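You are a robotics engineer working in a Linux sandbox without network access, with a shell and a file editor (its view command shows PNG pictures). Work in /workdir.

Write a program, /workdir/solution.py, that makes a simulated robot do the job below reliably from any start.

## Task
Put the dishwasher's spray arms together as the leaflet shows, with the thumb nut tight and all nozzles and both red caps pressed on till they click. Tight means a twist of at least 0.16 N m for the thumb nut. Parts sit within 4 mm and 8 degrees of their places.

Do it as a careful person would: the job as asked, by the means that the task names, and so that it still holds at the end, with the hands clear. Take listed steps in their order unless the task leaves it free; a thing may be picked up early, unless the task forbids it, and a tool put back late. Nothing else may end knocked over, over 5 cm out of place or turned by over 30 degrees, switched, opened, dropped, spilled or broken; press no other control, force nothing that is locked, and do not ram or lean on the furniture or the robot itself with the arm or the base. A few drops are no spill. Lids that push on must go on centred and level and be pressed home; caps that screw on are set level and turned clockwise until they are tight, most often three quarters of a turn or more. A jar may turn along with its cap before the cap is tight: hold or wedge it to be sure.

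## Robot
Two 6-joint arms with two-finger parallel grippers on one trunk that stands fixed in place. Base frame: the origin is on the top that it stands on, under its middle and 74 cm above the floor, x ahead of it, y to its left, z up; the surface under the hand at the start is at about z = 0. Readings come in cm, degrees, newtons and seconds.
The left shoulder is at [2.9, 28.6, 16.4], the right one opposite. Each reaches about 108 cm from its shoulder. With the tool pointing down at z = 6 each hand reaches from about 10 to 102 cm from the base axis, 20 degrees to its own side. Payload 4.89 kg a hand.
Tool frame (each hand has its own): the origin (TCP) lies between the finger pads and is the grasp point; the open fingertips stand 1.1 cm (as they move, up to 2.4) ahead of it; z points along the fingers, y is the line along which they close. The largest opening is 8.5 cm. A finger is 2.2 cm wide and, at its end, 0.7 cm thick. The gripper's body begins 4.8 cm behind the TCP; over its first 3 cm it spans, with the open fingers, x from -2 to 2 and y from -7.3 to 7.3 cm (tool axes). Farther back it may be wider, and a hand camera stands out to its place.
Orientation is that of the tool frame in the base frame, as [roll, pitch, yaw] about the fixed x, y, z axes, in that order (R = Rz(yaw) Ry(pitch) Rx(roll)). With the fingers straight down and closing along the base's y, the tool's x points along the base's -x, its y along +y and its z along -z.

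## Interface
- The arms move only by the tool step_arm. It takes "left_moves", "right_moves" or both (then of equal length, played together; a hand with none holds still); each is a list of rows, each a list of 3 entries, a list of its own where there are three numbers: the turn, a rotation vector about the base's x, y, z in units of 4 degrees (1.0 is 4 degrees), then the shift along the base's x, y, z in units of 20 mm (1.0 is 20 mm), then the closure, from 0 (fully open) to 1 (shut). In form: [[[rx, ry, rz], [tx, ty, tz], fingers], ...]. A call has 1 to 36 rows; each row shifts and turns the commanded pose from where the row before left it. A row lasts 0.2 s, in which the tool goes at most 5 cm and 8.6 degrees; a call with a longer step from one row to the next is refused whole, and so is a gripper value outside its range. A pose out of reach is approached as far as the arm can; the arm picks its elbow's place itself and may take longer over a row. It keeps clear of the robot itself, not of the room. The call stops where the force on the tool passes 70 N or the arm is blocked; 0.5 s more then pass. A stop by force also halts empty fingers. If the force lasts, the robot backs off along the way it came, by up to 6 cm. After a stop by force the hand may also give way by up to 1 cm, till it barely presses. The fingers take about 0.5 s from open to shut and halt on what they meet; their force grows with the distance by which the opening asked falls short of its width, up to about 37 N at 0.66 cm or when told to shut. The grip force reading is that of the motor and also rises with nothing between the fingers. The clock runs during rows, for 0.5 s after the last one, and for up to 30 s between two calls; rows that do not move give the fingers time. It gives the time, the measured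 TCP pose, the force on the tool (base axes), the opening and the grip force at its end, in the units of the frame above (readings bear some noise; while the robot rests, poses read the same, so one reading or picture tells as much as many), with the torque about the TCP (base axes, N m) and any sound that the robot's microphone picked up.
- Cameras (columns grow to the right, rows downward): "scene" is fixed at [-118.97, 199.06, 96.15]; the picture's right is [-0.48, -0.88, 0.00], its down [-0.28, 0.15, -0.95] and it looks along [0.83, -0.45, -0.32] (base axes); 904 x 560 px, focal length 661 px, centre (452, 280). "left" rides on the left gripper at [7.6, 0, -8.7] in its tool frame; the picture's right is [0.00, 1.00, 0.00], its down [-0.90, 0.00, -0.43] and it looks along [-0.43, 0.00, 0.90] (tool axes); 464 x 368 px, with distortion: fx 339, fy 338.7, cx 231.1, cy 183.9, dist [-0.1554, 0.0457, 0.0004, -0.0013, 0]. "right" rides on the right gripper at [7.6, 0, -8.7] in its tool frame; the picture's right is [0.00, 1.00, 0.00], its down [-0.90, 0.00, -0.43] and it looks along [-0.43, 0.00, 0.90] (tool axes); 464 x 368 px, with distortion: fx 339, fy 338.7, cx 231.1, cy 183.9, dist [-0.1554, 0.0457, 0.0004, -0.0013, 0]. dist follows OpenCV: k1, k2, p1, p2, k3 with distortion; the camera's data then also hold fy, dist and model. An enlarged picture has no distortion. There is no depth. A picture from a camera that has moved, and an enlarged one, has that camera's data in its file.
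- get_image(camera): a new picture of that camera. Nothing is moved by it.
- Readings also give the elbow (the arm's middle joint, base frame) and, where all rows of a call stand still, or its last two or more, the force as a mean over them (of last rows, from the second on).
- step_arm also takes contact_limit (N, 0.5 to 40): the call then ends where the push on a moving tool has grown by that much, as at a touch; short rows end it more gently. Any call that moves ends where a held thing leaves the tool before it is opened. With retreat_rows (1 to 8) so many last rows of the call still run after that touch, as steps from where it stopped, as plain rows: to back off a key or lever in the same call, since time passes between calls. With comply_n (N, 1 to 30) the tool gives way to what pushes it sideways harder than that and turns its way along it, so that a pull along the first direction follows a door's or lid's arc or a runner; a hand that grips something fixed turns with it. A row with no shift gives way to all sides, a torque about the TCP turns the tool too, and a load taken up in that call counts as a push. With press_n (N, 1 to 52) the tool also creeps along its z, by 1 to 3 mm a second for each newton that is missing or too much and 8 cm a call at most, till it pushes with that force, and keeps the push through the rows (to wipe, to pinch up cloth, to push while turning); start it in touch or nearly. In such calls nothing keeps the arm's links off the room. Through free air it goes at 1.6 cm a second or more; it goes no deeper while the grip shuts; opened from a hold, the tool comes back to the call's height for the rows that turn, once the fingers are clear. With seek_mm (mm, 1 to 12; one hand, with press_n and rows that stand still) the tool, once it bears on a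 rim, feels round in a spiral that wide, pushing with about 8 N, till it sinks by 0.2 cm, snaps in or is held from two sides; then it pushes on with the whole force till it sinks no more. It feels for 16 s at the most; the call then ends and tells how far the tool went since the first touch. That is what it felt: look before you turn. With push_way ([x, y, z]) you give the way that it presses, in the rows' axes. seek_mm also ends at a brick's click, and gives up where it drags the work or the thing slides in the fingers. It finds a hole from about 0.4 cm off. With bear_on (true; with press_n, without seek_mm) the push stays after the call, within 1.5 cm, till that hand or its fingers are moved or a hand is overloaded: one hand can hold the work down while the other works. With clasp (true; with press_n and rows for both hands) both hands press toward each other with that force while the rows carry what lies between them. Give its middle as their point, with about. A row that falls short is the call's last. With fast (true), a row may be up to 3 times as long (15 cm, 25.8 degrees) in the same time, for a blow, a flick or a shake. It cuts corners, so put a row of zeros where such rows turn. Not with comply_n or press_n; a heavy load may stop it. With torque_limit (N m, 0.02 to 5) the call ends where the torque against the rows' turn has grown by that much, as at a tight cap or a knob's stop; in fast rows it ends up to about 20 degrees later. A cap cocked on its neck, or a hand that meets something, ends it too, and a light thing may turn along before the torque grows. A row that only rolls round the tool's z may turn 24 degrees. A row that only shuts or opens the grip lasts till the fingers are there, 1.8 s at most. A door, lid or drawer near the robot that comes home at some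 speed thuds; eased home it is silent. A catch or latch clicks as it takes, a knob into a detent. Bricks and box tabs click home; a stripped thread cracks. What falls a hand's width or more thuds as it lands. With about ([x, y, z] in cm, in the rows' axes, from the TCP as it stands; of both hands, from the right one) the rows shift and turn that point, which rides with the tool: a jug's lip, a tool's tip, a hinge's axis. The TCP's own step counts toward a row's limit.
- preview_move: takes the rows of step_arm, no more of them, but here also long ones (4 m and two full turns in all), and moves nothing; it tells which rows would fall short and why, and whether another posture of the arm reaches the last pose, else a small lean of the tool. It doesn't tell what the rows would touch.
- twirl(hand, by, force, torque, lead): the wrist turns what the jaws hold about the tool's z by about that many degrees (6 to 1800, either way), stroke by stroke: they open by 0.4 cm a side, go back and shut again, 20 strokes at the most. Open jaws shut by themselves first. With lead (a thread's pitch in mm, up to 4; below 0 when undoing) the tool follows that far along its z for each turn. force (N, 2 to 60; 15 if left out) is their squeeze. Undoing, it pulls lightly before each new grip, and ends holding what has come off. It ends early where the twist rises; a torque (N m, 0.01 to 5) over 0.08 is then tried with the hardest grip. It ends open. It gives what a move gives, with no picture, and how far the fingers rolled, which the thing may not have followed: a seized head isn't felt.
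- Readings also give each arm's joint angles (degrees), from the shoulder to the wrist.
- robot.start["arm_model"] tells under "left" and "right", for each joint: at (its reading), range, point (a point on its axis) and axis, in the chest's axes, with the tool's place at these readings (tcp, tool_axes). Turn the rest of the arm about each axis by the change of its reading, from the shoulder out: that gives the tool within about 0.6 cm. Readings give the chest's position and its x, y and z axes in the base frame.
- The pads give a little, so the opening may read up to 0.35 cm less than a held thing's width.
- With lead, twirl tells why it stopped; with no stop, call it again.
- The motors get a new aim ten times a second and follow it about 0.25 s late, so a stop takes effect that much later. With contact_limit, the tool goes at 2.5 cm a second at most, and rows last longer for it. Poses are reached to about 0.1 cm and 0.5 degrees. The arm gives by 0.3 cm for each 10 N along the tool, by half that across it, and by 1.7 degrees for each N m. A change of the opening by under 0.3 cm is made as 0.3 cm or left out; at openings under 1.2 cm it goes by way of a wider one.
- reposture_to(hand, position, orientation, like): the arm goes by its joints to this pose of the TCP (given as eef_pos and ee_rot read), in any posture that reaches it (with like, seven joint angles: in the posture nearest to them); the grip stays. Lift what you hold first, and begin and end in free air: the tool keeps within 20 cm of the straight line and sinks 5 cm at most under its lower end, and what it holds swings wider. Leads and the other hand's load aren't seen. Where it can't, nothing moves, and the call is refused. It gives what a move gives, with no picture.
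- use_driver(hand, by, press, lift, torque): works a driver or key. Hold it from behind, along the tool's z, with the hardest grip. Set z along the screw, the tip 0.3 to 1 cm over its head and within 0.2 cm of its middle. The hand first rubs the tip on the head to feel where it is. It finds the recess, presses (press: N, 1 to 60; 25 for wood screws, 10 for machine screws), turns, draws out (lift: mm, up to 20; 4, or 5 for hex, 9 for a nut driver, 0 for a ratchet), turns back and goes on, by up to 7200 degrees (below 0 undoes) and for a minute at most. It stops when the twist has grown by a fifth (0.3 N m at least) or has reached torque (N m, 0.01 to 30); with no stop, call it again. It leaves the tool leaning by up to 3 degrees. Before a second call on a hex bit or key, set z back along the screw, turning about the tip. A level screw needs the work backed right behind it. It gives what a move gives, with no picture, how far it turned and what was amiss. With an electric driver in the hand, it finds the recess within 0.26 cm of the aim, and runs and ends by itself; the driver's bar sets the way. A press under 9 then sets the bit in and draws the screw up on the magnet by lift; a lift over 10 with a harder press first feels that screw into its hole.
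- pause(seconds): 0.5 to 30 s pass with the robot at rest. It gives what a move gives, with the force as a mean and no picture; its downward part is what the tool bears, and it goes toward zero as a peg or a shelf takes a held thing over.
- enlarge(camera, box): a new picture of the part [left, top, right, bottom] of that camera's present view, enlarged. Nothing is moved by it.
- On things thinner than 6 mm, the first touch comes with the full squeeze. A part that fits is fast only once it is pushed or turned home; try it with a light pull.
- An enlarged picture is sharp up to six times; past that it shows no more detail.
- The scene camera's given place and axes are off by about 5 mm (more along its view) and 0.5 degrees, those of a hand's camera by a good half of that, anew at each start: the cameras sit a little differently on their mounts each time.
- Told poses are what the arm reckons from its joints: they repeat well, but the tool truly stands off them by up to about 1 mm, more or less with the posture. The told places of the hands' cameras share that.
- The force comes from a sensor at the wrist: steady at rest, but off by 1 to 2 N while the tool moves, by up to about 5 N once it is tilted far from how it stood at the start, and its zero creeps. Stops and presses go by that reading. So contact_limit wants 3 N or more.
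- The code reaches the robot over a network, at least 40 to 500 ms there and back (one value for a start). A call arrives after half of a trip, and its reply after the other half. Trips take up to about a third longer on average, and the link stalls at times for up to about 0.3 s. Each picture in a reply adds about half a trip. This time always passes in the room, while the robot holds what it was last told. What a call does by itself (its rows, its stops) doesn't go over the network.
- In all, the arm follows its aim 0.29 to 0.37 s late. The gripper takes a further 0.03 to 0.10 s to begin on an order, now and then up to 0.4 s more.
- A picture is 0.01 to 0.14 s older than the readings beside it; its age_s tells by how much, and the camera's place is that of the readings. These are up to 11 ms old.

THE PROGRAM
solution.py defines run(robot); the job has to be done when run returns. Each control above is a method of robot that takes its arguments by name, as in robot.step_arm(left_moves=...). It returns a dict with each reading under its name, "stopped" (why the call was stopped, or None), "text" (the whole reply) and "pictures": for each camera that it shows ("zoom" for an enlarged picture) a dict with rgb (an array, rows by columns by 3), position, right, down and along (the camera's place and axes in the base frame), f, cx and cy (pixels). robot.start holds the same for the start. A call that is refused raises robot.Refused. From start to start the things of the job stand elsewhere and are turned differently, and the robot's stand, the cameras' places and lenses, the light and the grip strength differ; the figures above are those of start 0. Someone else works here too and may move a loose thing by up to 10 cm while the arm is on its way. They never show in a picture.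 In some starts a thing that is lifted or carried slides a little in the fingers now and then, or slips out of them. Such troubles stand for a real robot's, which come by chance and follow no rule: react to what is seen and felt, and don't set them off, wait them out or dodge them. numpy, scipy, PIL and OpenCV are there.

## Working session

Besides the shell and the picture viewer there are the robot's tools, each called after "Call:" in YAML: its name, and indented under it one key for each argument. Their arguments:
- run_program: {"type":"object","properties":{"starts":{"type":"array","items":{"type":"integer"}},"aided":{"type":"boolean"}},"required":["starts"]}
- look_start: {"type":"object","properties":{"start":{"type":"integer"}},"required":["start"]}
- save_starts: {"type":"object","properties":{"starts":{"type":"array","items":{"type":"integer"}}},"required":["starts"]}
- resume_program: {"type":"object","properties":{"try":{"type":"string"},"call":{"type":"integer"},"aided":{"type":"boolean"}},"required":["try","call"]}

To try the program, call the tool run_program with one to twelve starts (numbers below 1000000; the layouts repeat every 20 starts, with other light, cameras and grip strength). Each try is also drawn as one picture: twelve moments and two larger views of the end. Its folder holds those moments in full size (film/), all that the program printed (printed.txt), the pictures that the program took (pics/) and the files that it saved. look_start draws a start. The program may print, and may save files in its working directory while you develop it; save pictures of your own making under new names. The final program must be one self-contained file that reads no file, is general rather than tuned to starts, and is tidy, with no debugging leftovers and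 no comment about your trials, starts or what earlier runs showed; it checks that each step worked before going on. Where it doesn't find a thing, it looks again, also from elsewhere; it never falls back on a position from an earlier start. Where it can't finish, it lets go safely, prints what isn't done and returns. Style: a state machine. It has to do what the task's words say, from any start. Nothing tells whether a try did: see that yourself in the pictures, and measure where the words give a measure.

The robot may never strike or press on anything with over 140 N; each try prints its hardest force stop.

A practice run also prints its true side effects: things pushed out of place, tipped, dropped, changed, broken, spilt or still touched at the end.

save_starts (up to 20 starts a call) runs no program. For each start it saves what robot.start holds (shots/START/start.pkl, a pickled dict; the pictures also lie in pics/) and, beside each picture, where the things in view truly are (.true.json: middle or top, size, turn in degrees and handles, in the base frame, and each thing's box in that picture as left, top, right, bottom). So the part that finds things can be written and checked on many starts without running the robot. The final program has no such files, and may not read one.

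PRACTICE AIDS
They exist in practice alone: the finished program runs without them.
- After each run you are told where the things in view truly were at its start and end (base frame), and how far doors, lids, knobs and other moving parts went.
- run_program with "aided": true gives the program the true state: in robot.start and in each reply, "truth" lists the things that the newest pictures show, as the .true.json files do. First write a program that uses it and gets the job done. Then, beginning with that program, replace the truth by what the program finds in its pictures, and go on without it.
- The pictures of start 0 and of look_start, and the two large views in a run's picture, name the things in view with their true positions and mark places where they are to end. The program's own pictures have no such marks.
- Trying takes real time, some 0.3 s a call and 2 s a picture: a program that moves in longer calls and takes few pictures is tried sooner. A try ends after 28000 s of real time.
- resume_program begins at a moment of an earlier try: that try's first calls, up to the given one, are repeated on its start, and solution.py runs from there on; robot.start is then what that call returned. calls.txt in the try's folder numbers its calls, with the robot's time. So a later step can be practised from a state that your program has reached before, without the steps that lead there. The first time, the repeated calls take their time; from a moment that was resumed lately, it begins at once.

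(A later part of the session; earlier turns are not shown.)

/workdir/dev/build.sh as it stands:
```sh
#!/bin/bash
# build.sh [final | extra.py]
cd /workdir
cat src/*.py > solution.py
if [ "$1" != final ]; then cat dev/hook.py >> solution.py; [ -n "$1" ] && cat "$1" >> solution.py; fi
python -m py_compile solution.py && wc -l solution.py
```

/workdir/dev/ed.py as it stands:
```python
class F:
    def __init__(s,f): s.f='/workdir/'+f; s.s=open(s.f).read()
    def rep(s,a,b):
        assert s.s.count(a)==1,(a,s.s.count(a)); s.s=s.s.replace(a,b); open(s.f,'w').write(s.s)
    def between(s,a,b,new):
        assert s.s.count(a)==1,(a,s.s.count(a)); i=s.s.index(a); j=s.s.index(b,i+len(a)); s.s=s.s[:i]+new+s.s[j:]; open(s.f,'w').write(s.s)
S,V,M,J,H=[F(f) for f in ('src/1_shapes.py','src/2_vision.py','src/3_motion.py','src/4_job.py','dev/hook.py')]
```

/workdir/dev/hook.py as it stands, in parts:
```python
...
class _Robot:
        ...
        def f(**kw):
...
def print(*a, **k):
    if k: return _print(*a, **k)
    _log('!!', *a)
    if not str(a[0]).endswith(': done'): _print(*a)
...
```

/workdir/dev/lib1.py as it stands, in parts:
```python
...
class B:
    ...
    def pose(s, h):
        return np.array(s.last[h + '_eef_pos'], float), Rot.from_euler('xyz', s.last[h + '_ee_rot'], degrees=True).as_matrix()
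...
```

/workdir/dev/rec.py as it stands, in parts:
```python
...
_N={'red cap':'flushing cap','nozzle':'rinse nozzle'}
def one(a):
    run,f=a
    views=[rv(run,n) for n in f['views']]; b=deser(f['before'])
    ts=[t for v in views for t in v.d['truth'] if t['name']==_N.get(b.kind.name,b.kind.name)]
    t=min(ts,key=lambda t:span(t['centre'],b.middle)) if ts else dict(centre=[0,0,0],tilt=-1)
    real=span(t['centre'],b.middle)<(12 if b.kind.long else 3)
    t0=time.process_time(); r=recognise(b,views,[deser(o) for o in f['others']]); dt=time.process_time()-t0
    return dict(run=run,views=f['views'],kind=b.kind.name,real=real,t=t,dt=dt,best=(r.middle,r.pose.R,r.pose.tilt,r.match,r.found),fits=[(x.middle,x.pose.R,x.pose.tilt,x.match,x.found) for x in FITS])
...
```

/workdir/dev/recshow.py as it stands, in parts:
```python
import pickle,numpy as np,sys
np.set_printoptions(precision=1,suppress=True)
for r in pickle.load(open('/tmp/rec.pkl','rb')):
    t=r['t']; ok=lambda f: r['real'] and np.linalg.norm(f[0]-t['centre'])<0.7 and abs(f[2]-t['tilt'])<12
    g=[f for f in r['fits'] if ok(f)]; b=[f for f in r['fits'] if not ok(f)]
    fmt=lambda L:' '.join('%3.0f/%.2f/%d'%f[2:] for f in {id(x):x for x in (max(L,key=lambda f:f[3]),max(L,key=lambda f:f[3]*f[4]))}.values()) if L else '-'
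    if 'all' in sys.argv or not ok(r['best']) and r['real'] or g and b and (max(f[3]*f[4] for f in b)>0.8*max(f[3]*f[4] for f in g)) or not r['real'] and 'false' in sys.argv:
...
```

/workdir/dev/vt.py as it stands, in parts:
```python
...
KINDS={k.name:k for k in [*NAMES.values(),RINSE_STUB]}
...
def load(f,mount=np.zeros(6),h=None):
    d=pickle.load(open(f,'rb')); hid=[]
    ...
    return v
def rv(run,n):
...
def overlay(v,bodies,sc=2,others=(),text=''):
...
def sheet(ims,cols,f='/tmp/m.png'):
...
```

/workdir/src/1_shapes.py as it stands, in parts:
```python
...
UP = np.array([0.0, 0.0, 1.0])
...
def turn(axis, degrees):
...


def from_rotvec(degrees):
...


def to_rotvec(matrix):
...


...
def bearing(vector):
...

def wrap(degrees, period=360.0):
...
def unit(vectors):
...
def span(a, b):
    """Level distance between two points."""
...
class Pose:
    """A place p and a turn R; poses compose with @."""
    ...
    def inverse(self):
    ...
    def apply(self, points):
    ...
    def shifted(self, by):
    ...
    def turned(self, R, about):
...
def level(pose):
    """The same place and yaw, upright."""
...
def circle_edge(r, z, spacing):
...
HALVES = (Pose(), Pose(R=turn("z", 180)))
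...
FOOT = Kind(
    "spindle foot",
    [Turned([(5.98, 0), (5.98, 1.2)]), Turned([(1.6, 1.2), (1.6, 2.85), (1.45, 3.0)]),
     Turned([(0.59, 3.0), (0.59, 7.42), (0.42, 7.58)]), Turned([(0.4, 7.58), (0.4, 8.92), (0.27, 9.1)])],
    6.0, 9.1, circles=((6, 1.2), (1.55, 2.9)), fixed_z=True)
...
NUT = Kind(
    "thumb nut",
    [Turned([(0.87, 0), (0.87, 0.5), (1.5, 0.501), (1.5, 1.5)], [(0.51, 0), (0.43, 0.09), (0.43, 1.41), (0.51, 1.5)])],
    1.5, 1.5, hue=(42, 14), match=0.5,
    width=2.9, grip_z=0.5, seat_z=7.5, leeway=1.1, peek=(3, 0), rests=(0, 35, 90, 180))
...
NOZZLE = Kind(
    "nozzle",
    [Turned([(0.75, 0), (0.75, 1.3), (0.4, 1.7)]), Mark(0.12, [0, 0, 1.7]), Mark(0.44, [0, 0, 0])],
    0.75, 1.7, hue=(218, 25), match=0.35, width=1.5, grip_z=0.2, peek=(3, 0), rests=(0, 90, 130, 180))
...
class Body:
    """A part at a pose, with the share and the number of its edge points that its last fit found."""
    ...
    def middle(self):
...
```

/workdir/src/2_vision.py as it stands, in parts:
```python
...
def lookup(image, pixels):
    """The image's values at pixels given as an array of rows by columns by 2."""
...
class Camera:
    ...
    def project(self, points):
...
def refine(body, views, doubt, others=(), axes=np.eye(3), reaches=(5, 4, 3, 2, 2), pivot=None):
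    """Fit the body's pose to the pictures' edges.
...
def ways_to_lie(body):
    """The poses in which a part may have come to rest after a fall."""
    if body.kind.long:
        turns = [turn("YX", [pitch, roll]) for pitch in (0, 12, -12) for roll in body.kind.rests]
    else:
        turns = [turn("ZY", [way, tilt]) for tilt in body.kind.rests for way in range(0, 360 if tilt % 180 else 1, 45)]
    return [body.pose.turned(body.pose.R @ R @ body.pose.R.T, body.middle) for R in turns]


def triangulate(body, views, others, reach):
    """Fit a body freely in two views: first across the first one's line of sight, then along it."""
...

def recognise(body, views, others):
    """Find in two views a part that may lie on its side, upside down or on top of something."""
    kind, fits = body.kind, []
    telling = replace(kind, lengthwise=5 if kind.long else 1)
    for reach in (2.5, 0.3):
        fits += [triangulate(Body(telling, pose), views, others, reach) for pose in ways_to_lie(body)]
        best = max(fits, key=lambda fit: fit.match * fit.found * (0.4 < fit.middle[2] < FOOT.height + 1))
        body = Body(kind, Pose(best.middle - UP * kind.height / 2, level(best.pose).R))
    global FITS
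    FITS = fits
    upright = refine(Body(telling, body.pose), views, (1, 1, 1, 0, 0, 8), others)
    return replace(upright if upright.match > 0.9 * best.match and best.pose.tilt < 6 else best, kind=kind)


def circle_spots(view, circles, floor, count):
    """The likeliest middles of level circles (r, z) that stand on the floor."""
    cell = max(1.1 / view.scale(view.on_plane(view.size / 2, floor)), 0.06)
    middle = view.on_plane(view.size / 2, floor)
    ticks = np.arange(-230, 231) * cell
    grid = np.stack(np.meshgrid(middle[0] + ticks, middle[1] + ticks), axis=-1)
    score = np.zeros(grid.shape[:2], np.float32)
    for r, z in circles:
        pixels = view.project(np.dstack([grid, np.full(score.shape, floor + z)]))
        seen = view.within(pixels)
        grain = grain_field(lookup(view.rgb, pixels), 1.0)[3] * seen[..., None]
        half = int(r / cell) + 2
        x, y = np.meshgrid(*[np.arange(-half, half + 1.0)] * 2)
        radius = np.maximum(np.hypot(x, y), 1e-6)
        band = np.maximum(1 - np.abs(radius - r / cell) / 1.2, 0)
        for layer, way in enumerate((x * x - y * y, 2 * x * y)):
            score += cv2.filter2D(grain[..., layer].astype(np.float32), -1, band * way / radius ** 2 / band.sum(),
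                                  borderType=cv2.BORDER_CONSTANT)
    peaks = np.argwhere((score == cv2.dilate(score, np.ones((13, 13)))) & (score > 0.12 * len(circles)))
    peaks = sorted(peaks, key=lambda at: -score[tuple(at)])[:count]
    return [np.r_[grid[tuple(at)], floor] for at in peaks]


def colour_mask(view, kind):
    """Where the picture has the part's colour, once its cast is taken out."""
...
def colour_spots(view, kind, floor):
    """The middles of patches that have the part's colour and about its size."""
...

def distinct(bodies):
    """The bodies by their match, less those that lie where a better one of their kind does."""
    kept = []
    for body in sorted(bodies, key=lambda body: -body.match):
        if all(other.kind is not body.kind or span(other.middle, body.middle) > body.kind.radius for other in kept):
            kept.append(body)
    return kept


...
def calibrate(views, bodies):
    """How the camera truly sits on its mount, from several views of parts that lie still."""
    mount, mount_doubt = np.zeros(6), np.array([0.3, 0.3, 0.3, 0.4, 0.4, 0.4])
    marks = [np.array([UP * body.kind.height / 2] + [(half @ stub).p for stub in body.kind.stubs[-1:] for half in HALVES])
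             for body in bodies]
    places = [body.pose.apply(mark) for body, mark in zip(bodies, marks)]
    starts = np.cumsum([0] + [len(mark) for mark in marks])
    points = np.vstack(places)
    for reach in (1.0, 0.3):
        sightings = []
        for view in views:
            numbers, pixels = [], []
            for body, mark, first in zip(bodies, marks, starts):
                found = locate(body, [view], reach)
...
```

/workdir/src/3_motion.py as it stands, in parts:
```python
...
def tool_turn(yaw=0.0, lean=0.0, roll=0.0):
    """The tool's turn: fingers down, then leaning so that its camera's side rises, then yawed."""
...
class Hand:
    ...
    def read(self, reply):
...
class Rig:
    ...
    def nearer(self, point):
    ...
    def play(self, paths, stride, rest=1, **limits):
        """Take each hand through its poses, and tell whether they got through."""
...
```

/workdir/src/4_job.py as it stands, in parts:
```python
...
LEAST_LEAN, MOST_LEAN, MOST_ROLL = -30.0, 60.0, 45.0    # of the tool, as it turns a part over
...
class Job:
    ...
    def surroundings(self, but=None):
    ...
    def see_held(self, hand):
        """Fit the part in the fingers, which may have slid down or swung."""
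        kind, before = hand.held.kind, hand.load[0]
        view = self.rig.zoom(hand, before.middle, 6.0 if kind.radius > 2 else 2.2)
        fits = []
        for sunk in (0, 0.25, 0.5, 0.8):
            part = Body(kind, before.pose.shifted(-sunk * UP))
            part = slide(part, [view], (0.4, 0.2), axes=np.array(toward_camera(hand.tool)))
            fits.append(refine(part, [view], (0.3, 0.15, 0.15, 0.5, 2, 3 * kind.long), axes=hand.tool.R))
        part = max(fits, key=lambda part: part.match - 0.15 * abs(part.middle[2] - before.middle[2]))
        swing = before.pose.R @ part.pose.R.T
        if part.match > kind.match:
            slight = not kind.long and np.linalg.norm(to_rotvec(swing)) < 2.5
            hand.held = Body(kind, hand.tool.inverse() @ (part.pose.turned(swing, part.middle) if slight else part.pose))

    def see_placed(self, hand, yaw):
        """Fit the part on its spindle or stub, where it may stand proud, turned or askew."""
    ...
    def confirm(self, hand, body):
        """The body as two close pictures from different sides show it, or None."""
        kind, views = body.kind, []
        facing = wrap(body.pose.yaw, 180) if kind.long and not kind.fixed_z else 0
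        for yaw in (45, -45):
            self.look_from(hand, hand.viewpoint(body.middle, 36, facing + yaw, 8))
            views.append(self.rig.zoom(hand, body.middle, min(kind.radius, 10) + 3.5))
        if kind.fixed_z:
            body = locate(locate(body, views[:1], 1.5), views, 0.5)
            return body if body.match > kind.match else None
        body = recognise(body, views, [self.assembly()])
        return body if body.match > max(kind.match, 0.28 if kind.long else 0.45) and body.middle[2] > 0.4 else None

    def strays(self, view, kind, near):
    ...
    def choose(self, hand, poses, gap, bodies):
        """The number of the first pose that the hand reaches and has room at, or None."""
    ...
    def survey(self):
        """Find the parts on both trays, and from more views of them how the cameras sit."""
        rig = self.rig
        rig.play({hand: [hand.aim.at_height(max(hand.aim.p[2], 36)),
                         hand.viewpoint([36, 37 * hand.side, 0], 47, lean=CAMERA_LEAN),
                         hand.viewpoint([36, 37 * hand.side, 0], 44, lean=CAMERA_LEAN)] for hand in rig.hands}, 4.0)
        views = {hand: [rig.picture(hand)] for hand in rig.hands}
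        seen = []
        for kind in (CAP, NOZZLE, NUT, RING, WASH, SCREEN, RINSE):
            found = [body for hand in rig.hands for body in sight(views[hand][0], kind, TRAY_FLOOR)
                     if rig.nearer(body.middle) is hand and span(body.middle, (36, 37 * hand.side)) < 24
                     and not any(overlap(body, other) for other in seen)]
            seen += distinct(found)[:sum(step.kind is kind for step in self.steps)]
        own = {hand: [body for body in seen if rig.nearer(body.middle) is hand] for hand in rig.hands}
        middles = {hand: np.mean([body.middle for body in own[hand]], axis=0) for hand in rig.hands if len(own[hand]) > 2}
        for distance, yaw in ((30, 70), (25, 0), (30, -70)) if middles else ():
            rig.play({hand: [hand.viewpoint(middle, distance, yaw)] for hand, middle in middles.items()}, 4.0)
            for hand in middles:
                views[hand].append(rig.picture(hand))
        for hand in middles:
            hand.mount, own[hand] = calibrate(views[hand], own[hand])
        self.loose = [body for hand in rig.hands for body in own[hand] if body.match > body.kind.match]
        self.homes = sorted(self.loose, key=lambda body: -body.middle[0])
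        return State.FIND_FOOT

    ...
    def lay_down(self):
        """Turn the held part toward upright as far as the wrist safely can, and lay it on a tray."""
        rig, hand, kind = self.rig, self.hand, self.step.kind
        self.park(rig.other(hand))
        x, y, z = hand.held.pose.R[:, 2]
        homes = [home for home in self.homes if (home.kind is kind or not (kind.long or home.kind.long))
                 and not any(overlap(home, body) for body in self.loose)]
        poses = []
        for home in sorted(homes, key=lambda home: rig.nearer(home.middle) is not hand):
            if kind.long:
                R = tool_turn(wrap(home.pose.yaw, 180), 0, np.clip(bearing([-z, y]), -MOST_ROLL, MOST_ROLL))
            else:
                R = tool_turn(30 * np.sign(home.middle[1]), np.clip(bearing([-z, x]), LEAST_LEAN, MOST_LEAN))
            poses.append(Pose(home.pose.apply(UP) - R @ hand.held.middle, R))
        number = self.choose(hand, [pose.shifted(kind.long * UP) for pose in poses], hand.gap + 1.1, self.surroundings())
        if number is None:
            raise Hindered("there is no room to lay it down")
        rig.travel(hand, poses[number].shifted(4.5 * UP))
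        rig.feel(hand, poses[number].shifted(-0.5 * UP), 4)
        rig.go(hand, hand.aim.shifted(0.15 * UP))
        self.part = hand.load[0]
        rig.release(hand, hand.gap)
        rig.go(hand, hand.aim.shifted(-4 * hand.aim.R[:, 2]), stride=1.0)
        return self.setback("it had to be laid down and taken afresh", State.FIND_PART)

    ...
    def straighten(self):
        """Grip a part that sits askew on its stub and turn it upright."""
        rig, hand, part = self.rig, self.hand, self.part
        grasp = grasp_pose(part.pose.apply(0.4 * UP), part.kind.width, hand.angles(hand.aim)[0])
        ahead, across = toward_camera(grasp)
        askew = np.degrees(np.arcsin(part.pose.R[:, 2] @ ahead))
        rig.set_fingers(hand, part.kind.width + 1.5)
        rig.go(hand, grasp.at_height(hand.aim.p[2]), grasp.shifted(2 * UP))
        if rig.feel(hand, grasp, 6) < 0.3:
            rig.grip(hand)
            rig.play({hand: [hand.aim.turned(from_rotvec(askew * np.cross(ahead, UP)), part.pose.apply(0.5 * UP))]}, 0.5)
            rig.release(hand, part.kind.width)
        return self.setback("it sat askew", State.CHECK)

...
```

```bash
cd /workdir && cat dev/recov.py; python - <<'E'
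exec(open('/workdir/dev/vt.py').read())
R=pickle.load(open('/tmp/rec.pkl','rb'))
ims=[]
for r in R:
    if (r['run'][-3:],r['views'][0]) in (('142',86),('143',56),('146',56),('143',154)):
        t=r['t']; print(t)
        g=sorted([f for f in r['fits'] if abs(f[2]-90)<12],key=lambda f:-f[3]*f[4])[0]
        b=Body(NUT,Pose(g[0]-g[1]@UP*0.75,g[1]))
        for n in r['views']:
            v=rv(r['run'],n)
            c=v.project(b.middle).astype(int)
            im=overlay(v,[b],sc=2)
            raw=cv2.resize(v.rgb.astype(np.uint8),None,fx=2,fy=2,interpolation=cv2.INTER_CUBIC)
            x,y=np.clip(c*2-140,0,None)
            ims+= [raw[y:y+280,x:x+280],im[y:y+280,x:x+280]]
sheet(ims,4)
E
```

```text
# recov.py start:view ...  overlays of the best fits in /tmp/rec.pkl
exec(open('/workdir/dev/vt.py').read())
R=pickle.load(open('/tmp/rec.pkl','rb')); ims=[]
for a in sys.argv[2:]:
    s,n=a.split(':'); r=next(r for r in R if r['run'].endswith('start'+s) and r['views'][0]==int(n))
    k=KINDS[r['kind']]; m,Q=r['best'][:2]; b=Body(k,Pose(m-Q[:,2]*k.height/2,Q))
    for n in r['views']:
        v=rv(r['run'],n); im=overlay(v,[b],2 if not k.long else 1)
        if not k.long:
            c=(v.project(m)*2).astype(int); c=np.clip(c,170,v.size*2-170); im=im[c[1]-170:c[1]+170,c[0]-170:c[0]+170].copy()
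        cv2.putText(im,'%s %.0f %.2f'%(a,r['best'][2],r['best'][3]),(4,16),0,.5,(255,255,0),1); ims.append(im)
sheet(ims,int(sys.argv[1]))
{'name': 'thumb nut', 'centre': [47.2, -43.5, 1.9], 'size': [2.9, 2.9, 1.5], 'yaw': -122.0, 'tilt': 90, 'foot_top_z': [-0.1, 3.8]}
{'name': 'thumb nut', 'centre': [42.4, -48.0, 1.9], 'size': [2.9, 2.9, 1.5], 'yaw': 60.0, 'tilt': 90, 'foot_top_z': [-0.1, 4.0]}
{'name': 'thumb nut', 'centre': [43.0, -47.1, 1.9], 'size': [2.9, 2.9, 1.5], 'yaw': -122.0, 'tilt': 90, 'foot_top_z': [0.3, 3.5]}
{'name': 'thumb nut', 'centre': [47.5, -37.9, 1.9], 'size': [2.9, 2.9, 1.5], 'yaw': 60.0, 'tilt': 90, 'foot_top_z': [0.0, 3.8]}
```

View /tmp/m.png

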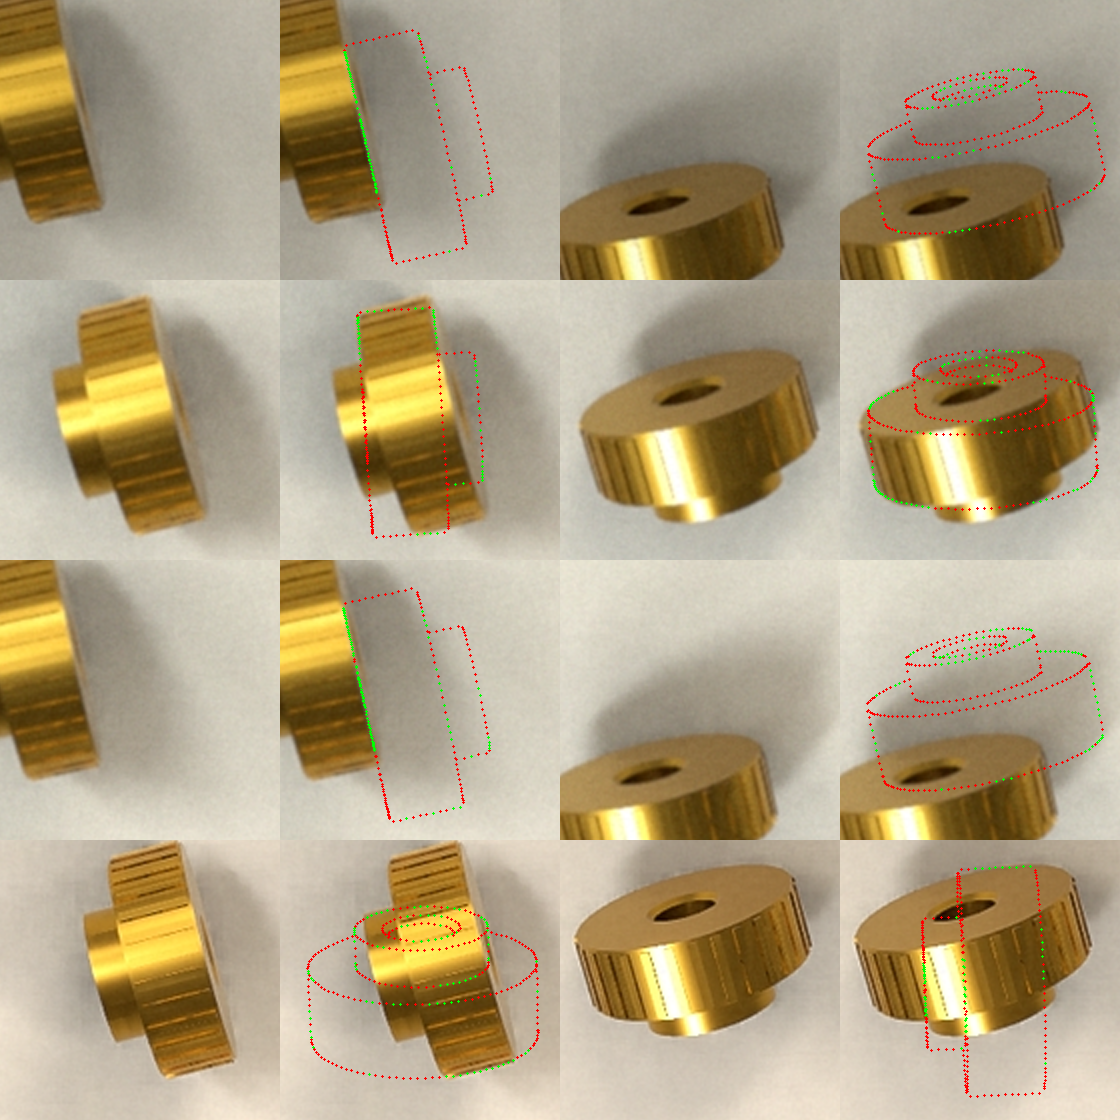

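```bash
cd /workdir && python - <<'E'
exec(open('dev/ed.py').read())
V.rep('''        turns = [turn("ZY", [way, tilt]) for tilt in body.kind.rests for way in range(0, 360 if tilt % 180 else 1, 45)]
''','''        turns = [turn("ZY", [way, tilt]) for tilt in body.kind.rests
                 for way in range(0, 360 if tilt % 180 else 1, 45 if tilt < 30 else 20)]
''')
E
dev/build.sh; time python dev/rec.py 'runs/022*' nut; python dev/recshow.py
```

```text
1757 solution.py
52 cpu 8.522465936
140 64 thumb n 90 OK | good  90/0.49/265 | bad  91/0.47/257
140 70 thumb n 90 BAD | good  86/0.39/197 | bad  91/0.55/304
140 88 thumb n 90 BAD | good  86/0.37/191 | bad  91/0.55/306
142 86 thumb n 90 BAD | good - | bad  94/0.35/151
143 168 thumb n 90 BAD | good - | bad  88/0.32/159
143 174 thumb n 90 BAD | good - | bad  87/0.34/163  87/0.34/165
162 111 thumb n 90 BAD | good - | bad  87/0.37/179
real	4m2.518s
user	6m43.019s
sys	0m42.411s
```

```bash
cd /workdir && python dev/recov.py 4 140:70 142:86 143:168 162:111 140:64 143:56; python - <<'E'
import pickle,numpy as np
np.set_printoptions(precision=2,suppress=True)
for r in pickle.load(open('/tmp/rec.pkl','rb')):
    if r['t']['tilt']==90: print(r['run'][-3:],r['views'][0],np.array(r['best'][0])-r['t']['centre'],'%.0f %.2f %d'%r['best'][2:], r['best'][1][:,2])
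E
```

```text
140 64 [ 0.15 -0.14 -0.36] 90 0.49 265 [ 0.99  0.16 -0.  ]
140 70 [ 0.12  0.21 -0.67] 91 0.55 304 [ 0.98  0.19 -0.02]
140 74 [30.01 -4.39 -1.06] 95 0.35 148 [-0.91  0.4  -0.09]
140 80 [ 0.1   0.2  -0.64] 91 0.54 296 [ 0.98  0.18 -0.02]
140 88 [ 0.12  0.19 -0.68] 91 0.55 306 [ 0.98  0.19 -0.02]
141 72 [ 0.05 -0.01  0.22] 90 0.77 359 [-0.87  0.49 -0.01]
142 86 [-0.59  1.12 -0.63] 94 0.35 151 [-0.92  0.37 -0.07]
142 92 [-0.02  0.03  0.13] 90 0.77 357 [-0.85  0.53 -0.01]
142 98 [-0.    0.02  0.11] 91 0.75 348 [-0.85  0.53 -0.01]
142 104 [-0.01  0.02  0.11] 91 0.77 362 [-0.85  0.53 -0.01]
143 56 [-0.06  0.09  0.51] 91 0.72 337 [-0.87  0.49 -0.01]
143 62 [-0.01  0.02  0.38] 92 0.57 265 [-0.86  0.51 -0.04]
143 66 [35.75  4.94  0.76] 96 0.24 114 [-0.8  0.6 -0.1]
143 70 [27.41  6.82  0.19] 80 0.36 172 [0.98 0.   0.18]
143 76 [-0.02  0.04  0.29] 92 0.65 303 [-0.86  0.51 -0.03]
143 82 [-0.05  0.07  0.49] 91 0.68 320 [-0.87  0.49 -0.01]
143 148 [-0.09  0.04  0.35] 91 0.55 256 [-0.85  0.52 -0.02]
143 154 [-0.06  0.05  0.28] 92 0.64 299 [-0.84  0.54 -0.03]
143 158 [29.26  2.49 -0.8 ] 95 0.28 119 [-1.    0.01 -0.09]
143 162 [34.33  3.25  2.52] 96 0.22 107 [-0.8   0.59 -0.11]
143 168 [-0.89  1.56  0.24] 88 0.32 159 [ 0.84 -0.54  0.03]
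143 174 [-0.86  1.45 -0.03] 87 0.34 165 [ 0.84 -0.54  0.06]
146 56 [0.03 0.03 0.17] 90 0.81 376 [-0.86  0.5  -0.01]
146 62 [0.06 0.02 0.11] 91 0.78 362 [-0.86  0.51 -0.02]
146 66 [26.3   1.58 -0.7 ] 95 0.37 161 [-0.92  0.39 -0.08]
146 72 [0.02 0.05 0.25] 91 0.76 355 [-0.86  0.5  -0.01]
162 53 [-0.03  0.08  0.29] 90 0.77 361 [-0.86  0.51 -0.01]
162 111 [-0.69  1.57 -0.36] 87 0.37 179 [ 0.82 -0.57  0.05]
162 117 [-0.    0.07  0.12] 90 0.80 375 [-0.83  0.56 -0.  ]
```

View /tmp/m.png

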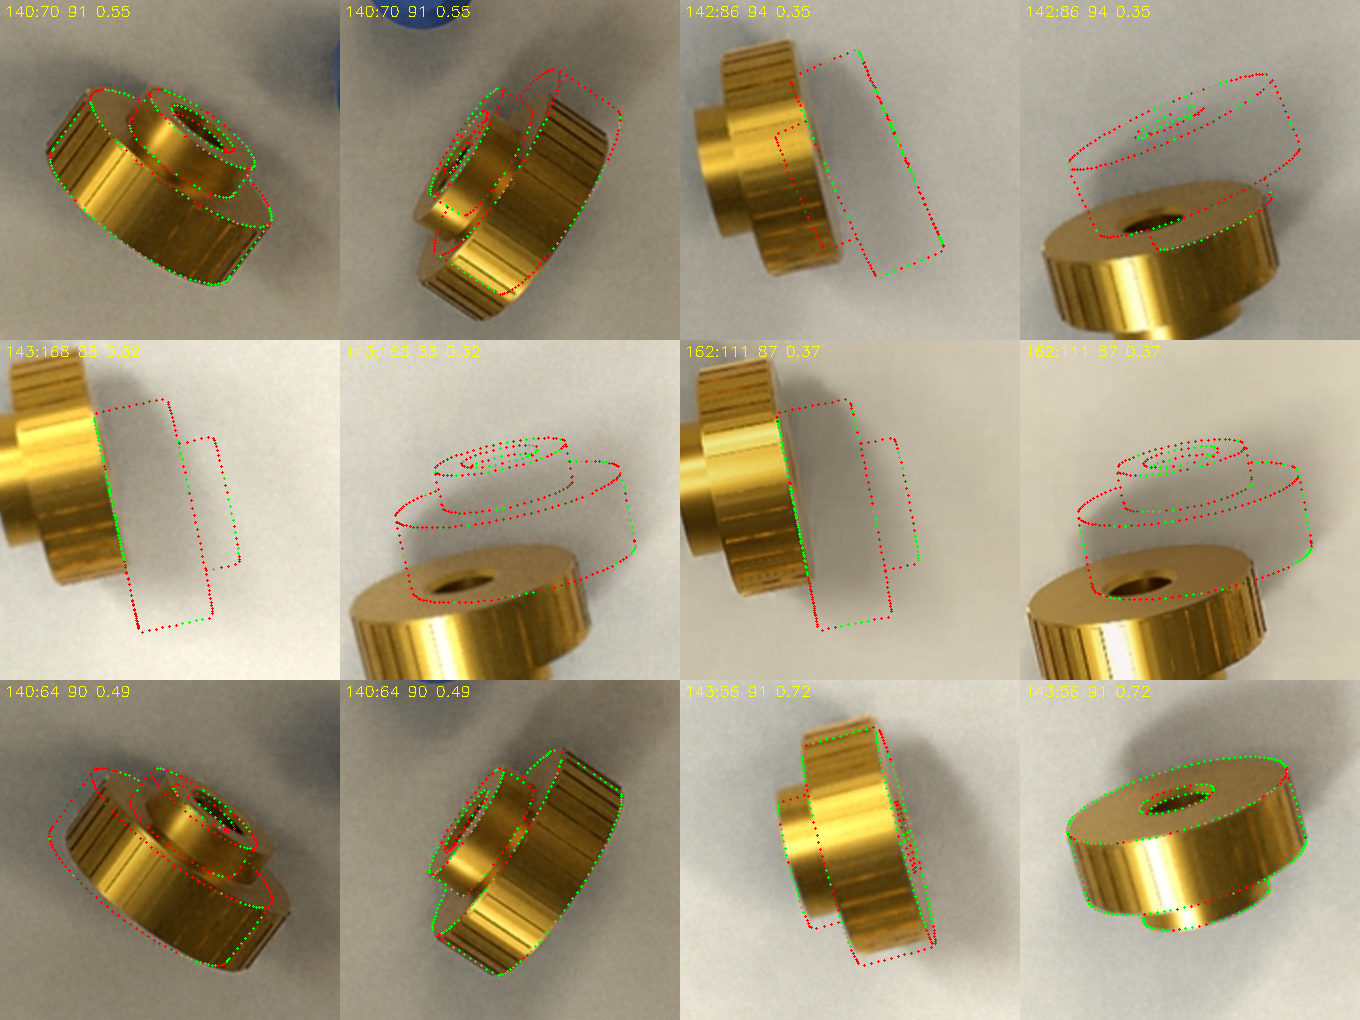

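```bash
cd /workdir && python - <<'E'
exec(open('dev/ed.py').read())
V.between('def recognise(body, views, others):','def circle_spots(','''def at_its_colour(body, views):
    """The body moved to where the lines of sight through its patch of colour meet, or None."""
    crossings, sums = np.zeros((3, 3)), np.zeros(3)
    for view in views:
        spots = colour_spots(view, body.kind, body.pose.p[2]) if body.kind.hue else []
        if not spots:
            return None
        ray = unit(min(spots, key=lambda spot: span(spot, body.middle)) - view.pose.p)
        across = np.eye(3) - np.outer(ray, ray)
        crossings, sums = crossings + across, sums + across @ view.pose.p
    return Body(body.kind, body.pose.shifted(np.linalg.solve(crossings, sums) - body.middle))


def recognise(body, views, others):
    """Find in two views a part that may lie on its side, upside down or on top of something."""
    kind, fits = body.kind, []
    telling = replace(kind, lengthwise=5 if kind.long else 1)
    coloured = at_its_colour(body, views)
    body = coloured or body
    for reach in (0.3, 0.1) if coloured else (2.5, 0.3):
        fits += [triangulate(Body(telling, pose), views, others, reach) for pose in ways_to_lie(body)]
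        best = max(fits, key=lambda fit: fit.match * fit.found * (0.4 < fit.middle[2] < FOOT.height + 1))
        body = Body(kind, Pose(best.middle - UP * kind.height / 2, level(best.pose).R))
    global FITS
    FITS = fits
    upright = refine(Body(telling, body.pose), views, (1, 1, 1, 0, 0, 8), others)
    return replace(upright if upright.match > 0.9 * best.match and best.pose.tilt < 6 else best, kind=kind)


''')
E
dev/build.sh; time python dev/rec.py 'runs/022*' nut; python dev/recshow.py;  python - <<'E'
import pickle,numpy as np
np.set_printoptions(precision=2,suppress=True)
for r in pickle.load(open('/tmp/rec.pkl','rb')):
    if r['t']['tilt']>10 or not r['real']: print(r['run'][-3:],r['views'][0],r['t']['tilt'],np.array(r['best'][0])-r['t']['centre'],'%.0f %.2f %d'%r['best'][2:])
E
```

```text
1772 solution.py
52 cpu 3.9612610677692297
140 64 thumb n 90 BAD | good  90/0.49/264 | bad  91/0.54/298
140 70 thumb n 90 BAD | good  90/0.50/271 | bad  91/0.56/311
140 88 thumb n 90 BAD | good  86/0.40/206 | bad  91/0.55/308
140 64 90 [ 0.11  0.2  -0.71] 91 0.54 298
140 70 90 [ 0.12  0.21 -0.67] 91 0.56 311
140 74 90 [30.01 -4.39 -1.06] 95 0.35 148
140 80 90 [ 0.06  0.11 -0.41] 91 0.59 326
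140 88 90 [ 0.12  0.19 -0.68] 91 0.55 308
141 48 180 [0.08 0.04 0.05] 179 0.73 491
141 72 90 [ 0.05 -0.01  0.22] 90 0.77 360
142 64 180 [-0.05 -0.01  0.15] 179 0.72 485
142 86 90 [-0.    0.03  0.11] 90 0.74 344
142 92 90 [-0.02  0.03  0.14] 90 0.77 359
142 98 90 [-0.    0.02  0.11] 91 0.75 351
142 104 90 [-0.01  0.02  0.11] 91 0.77 361
143 32 180 [-0.08  0.06  0.22] 179 0.60 404
143 56 90 [-0.06  0.09  0.51] 91 0.71 336
143 62 90 [-0.04  0.07  0.56] 91 0.67 319
143 66 90 [35.75  4.94  0.76] 96 0.24 114
143 70 90 [27.41  6.82  0.19] 80 0.36 172
143 76 90 [-0.04  0.06  0.38] 91 0.66 311
143 82 90 [-0.05  0.08  0.5 ] 91 0.70 324
143 119 180 [-0.05  0.03  0.08] 178 0.46 310
143 125 180 [-0.04  0.03  0.11] 179 0.54 362
143 148 90 [-0.11  0.1   0.52] 91 0.70 328
143 154 90 [-0.06  0.05  0.29] 92 0.64 300
143 158 90 [29.26  2.49 -0.8 ] 95 0.28 119
143 162 90 [34.33  3.25  2.52] 96 0.22 107
143 168 90 [-0.07  0.09  0.45] 91 0.73 345
143 174 90 [-0.08  0.1   0.47] 91 0.70 327
143 211 180 [-0.03  0.05  0.13] 178 0.55 369
146 32 180 [0.02 0.04 0.01] 179 0.73 487
146 56 90 [0.03 0.03 0.17] 90 0.80 376
146 62 90 [0.06 0.02 0.11] 91 0.77 359
146 66 90 [26.3   1.58 -0.7 ] 95 0.37 161
146 72 90 [0.02 0.05 0.25] 91 0.77 359
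162 32 180 [-0.09  0.07  0.05] 179 0.65 438
162 53 90 [-0.03  0.08  0.29] 90 0.77 361
162 89 180 [-0.09  0.05  0.1 ] 179 0.75 507
162 111 90 [0.   0.12 0.34] 90 0.75 354
162 117 90 [-0.    0.07  0.12] 90 0.80 373
real	1m48.323s
user	3m19.095s
sys	0m9.216s
```

```bash
cd /workdir && time python dev/rec.py 'runs/019*' nut cap nozzle; python dev/recshow.py false
```

```text
43 cpu 3.6947577494418593
103 332 red cap none BAD | good - | bad  81/0.27/85
103 336 red cap none BAD | good - | bad  83/0.19/94
103 344 red cap none BAD | good - | bad  84/0.43/164
103 348 red cap none BAD | good - | bad  88/0.17/70 177/0.14/93
103 352 red cap none BAD | good - | bad  88/0.36/136
103 674 nozzle none BAD | good - | bad  89/0.08/27
103 720 nozzle none BAD | good - | bad  82/0.51/203
103 775 nozzle 0 BAD | good - | bad   0/0.00/0
126 524 nozzle 0 BAD | good - | bad   0/0.00/0
real	1m21.247s
user	2m36.939s
sys	0m3.955s
```

```bash
cd /workdir && python - <<'E'
exec(open('/workdir/dev/vt.py').read())
R=pickle.load(open('/tmp/rec.pkl','rb')); ims=[]
for r in R:
    if (r['run'][-3:],r['views'][0]) in (('103',720),('103',775),('126',524)):
        print(r['t'],r['best'][0])
        for n in r['views']:
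            v=rv(r['run'],n); m,Q=r['best'][:2]; b=Body(NOZZLE,Pose(m-Q[:,2]*.85,Q))
            ims.append(overlay(v,[b],1,text=str(n)))
sheet(ims,2)
E
```

```text
{'name': 'rinse nozzle', 'centre': [42.9, -46.9, 1.1], 'size': [1.5, 1.5, 1.7], 'yaw': 127.0, 'tilt': 90, 'foot_top_z': [0.3, 2.0]} [ 59.75 -16.95   7.69]
{'name': 'rinse nozzle', 'centre': [34.5, -51.3, 1.3], 'size': [1.5, 1.5, 1.7], 'yaw': 122.0, 'tilt': 0, 'foot_top_z': [0.4, 2.1]} [ 27.99 -56.89  21.61]
{'name': 'rinse nozzle', 'centre': [37.7, -26.6, 1.3], 'size': [1.5, 1.5, 1.7], 'yaw': 38.0, 'tilt': 0, 'foot_top_z': [0.4, 2.1]} [ 31.14 -21.12  24.99]
```

View /tmp/m.png

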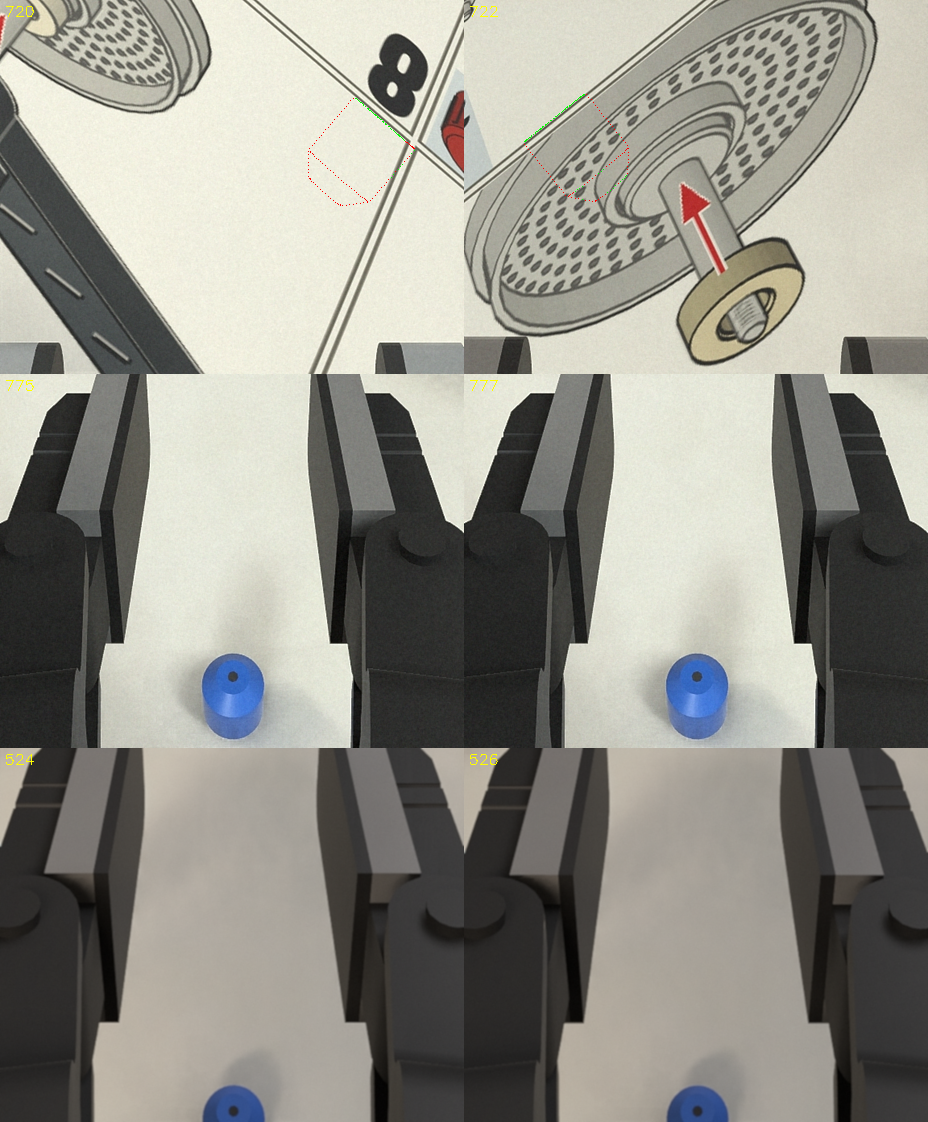

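```bash
cd /workdir && python - <<'E'
exec(open('dev/ed.py').read())
V.rep('''    crossings, sums = np.zeros((3, 3)), np.zeros(3)
''','''    crossings, sums = 1e-3 * np.eye(3), 1e-3 * body.middle
''')
V.rep('''def distinct(bodies):''','''def has_its_colour(body, view):
    """Whether the picture shows the part's colour, if it has one, where the body lies."""
    if not body.kind.hue:
        return True
    points = body.pose.apply(circle_edge(0.6 * body.kind.radius, body.kind.height / 2, 0.1)[0])
    return lookup(colour_mask(view, body.kind).astype(np.float32), view.project(points)[None]).mean() > 0.3


def distinct(bodies):''')
J.rep('''        return body if body.match > max(kind.match, 0.28 if kind.long else 0.45) and body.middle[2] > 0.4 else None
''','''        sure = body.match > max(kind.match, 0.28 if kind.long else 0.45) and body.middle[2] > 0.4
        return body if sure and all(has_its_colour(body, view) for view in views) else None
''')
J.rep('''        for home in sorted(homes, key=lambda home: rig.nearer(home.middle) is not hand):
            if kind.long:
                R = tool_turn(wrap(home.pose.yaw, 180), 0, np.clip(bearing([-z, y]), -MOST_ROLL, MOST_ROLL))
            else:
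                R = tool_turn(30 * np.sign(home.middle[1]), np.clip(bearing([-z, x]), LEAST_LEAN, MOST_LEAN))
            poses.append(Pose(home.pose.apply(UP) - R @ hand.held.middle, R))
''','''        for home in sorted(homes, key=lambda home: rig.nearer(home.middle) is not hand):
            if kind.long:
                roll = np.clip(bearing([-z, y]), -MOST_ROLL, MOST_ROLL)
                turns = [tool_turn(wrap(home.pose.yaw, 180) + flip, 0, roll) for flip in (0, 180)]
            else:
                turns = [tool_turn(30 * np.sign(home.middle[1]), np.clip(bearing([-z, x]), LEAST_LEAN, MOST_LEAN))]
            poses += [Pose(home.pose.apply(UP) - R @ hand.held.middle, R) for R in turns]
''')
E
cat > /tmp/col.py <<'E'
exec(open('/workdir/dev/vt.py').read())
R=pickle.load(open('/tmp/rec.pkl','rb'))
out=[]
for r in R:
    k=KINDS[r['kind']]; m,Q=r['best'][:2]; b=Body(k,Pose(m-Q[:,2]*k.height/2,Q))
    c=[]
    for n in r['views']:
        v=rv(r['run'],n); points = b.pose.apply(circle_edge(0.6 * k.radius, k.height / 2, 0.1)[0])
        c.append(lookup(colour_mask(v, k).astype(np.float32), v.project(points)[None]).mean())
    out.append('%s%s%.2f'%(r['kind'][:3],'+' if r['real'] else '-',min(c)))
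print(' '.join(out))
E
python /tmp/col.py; python dev/rec.py 'runs/022*' nut; python /tmp/col.py
```

```text
thu+1.00 thu+1.00 thu+1.00 thu+1.00 thu+1.00 thu+1.00 noz+1.00 red+1.00 red+1.00 red-0.01 red-0.00 red-0.01 red-0.00 red-0.78 noz+1.00 noz+1.00 noz+1.00 noz+1.00 noz-0.00 noz+1.00 noz-0.00 noz+1.00 noz+0.00 noz+1.00 noz+0.89 thu+1.00 red+1.00 red+1.00 thu+1.00 noz+1.00 noz+1.00 noz+1.00 red+1.00 red+1.00 red+1.00 red+1.00 red+1.00 noz+1.00 noz+0.00 red+1.00 red+1.00 noz+1.00 noz+1.00
52 cpu 3.916443822346154
thu+1.00 thu+1.00 thu+0.91 thu+0.92 thu-0.00 thu+0.90 thu+0.91 thu+1.00 thu+1.00 thu+0.86 thu+1.00 thu+1.00 thu+1.00 thu+1.00 thu+1.00 thu+0.87 thu+0.86 thu+0.86 thu+0.85 thu+1.00 thu+1.00 thu+0.79 thu+0.79 thu-0.00 thu-0.00 thu+0.79 thu+0.80 thu+1.00 thu+1.00 thu+1.00 thu+0.81 thu+0.80 thu-0.00 thu-0.00 thu+0.81 thu+0.82 thu+1.00 thu+1.00 thu+1.00 thu+0.80 thu+0.79 thu-0.00 thu+0.81 thu+1.00 thu+1.00 thu+0.79 thu+1.00 thu+1.00 thu+0.78 thu+0.78 thu+1.00 thu+1.00
```

```bash
cd /workdir && python - <<'E'
exec(open('dev/ed.py').read())
V.rep('''    global FITS
    FITS = fits
''','')
V.rep('.mean() > 0.3\n','.mean() > 0.5\n')
r=F('dev/rec.py')
r.rep('def one(a):\n','''FITS=[]; _tri=triangulate
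def triangulate(*a):
    b=_tri(*a); FITS.append(b); return b
def one(a):
    FITS.clear()
''')
E
dev/build.sh final; awk 'length>120{print FILENAME": "FNR": "length}' src/*.py; python -m pyflakes solution.py 2>&1 | head; for w in $(grep -oE '^[A-Z_, ]+ =' solution.py | tr -d '=,' ); do c=$(grep -cw $w solution.py); [ $c -lt 2 ] && echo unused $w; done; for w in $(grep -oE 'def [a-z_]+' solution.py | cut -c5- | sort -u); do c=$(grep -ciw $w solution.py); [ $c -lt 2 ] && echo unused $w; done
```

```text
1635 solution.py
src/2_vision.py: 341: 122
src/4_job.py: 216: 121
src/4_job.py: 366: 122
src/4_job.py: 517: 121
src/4_job.py: 668: 121
python3.13: No module named pyflakes
unused __matmul__
```

```bash
cd /workdir && python - <<'E'
exec(open('dev/ed.py').read())
V.rep('''    marks = [np.array([UP * body.kind.height / 2] + [(half @ stub).p for stub in body.kind.stubs[-1:] for half in HALVES])
             for body in bodies]
''','''    marks = [np.array([UP * kind.height / 2] + [(half @ stub).p for stub in kind.stubs[-1:] for half in HALVES])
             for kind in (body.kind for body in bodies)]
''')
J.rep('''            slight = not kind.long and np.linalg.norm(to_rotvec(swing)) < 2.5
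            hand.held = Body(kind, hand.tool.inverse() @ (part.pose.turned(swing, part.middle) if slight else part.pose))
''','''            slight = not kind.long and np.linalg.norm(to_rotvec(swing)) < 2.5
            pose = part.pose.turned(swing, part.middle) if slight else part.pose
            hand.held = Body(kind, hand.tool.inverse() @ pose)
''')
J.rep('''        middles = {hand: np.mean([body.middle for body in own[hand]], axis=0) for hand in rig.hands if len(own[hand]) > 2}
''','''        middles = {hand: np.mean([body.middle for body in bodies], axis=0)
                   for hand, bodies in own.items() if len(bodies) > 2}
''')
J.rep('''        number = self.choose(hand, [pose.shifted(kind.long * UP) for pose in poses], hand.gap + 1.1, self.surroundings())
''','''        raised = [pose.shifted(kind.long * UP) for pose in poses]
        number = self.choose(hand, raised, hand.gap + 1.1, self.surroundings())
''')
J.rep('''            rig.play({hand: [hand.aim.turned(from_rotvec(askew * np.cross(ahead, UP)), part.pose.apply(0.5 * UP))]}, 0.5)
''','''            upright = hand.aim.turned(from_rotvec(askew * np.cross(ahead, UP)), part.pose.apply(0.5 * UP))
            rig.play({hand: [upright]}, 0.5)
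''')
E
dev/build.sh; rm -rf /tmp/src_023; cp -r src /tmp/src_023
```

```text
1784 solution.py
```

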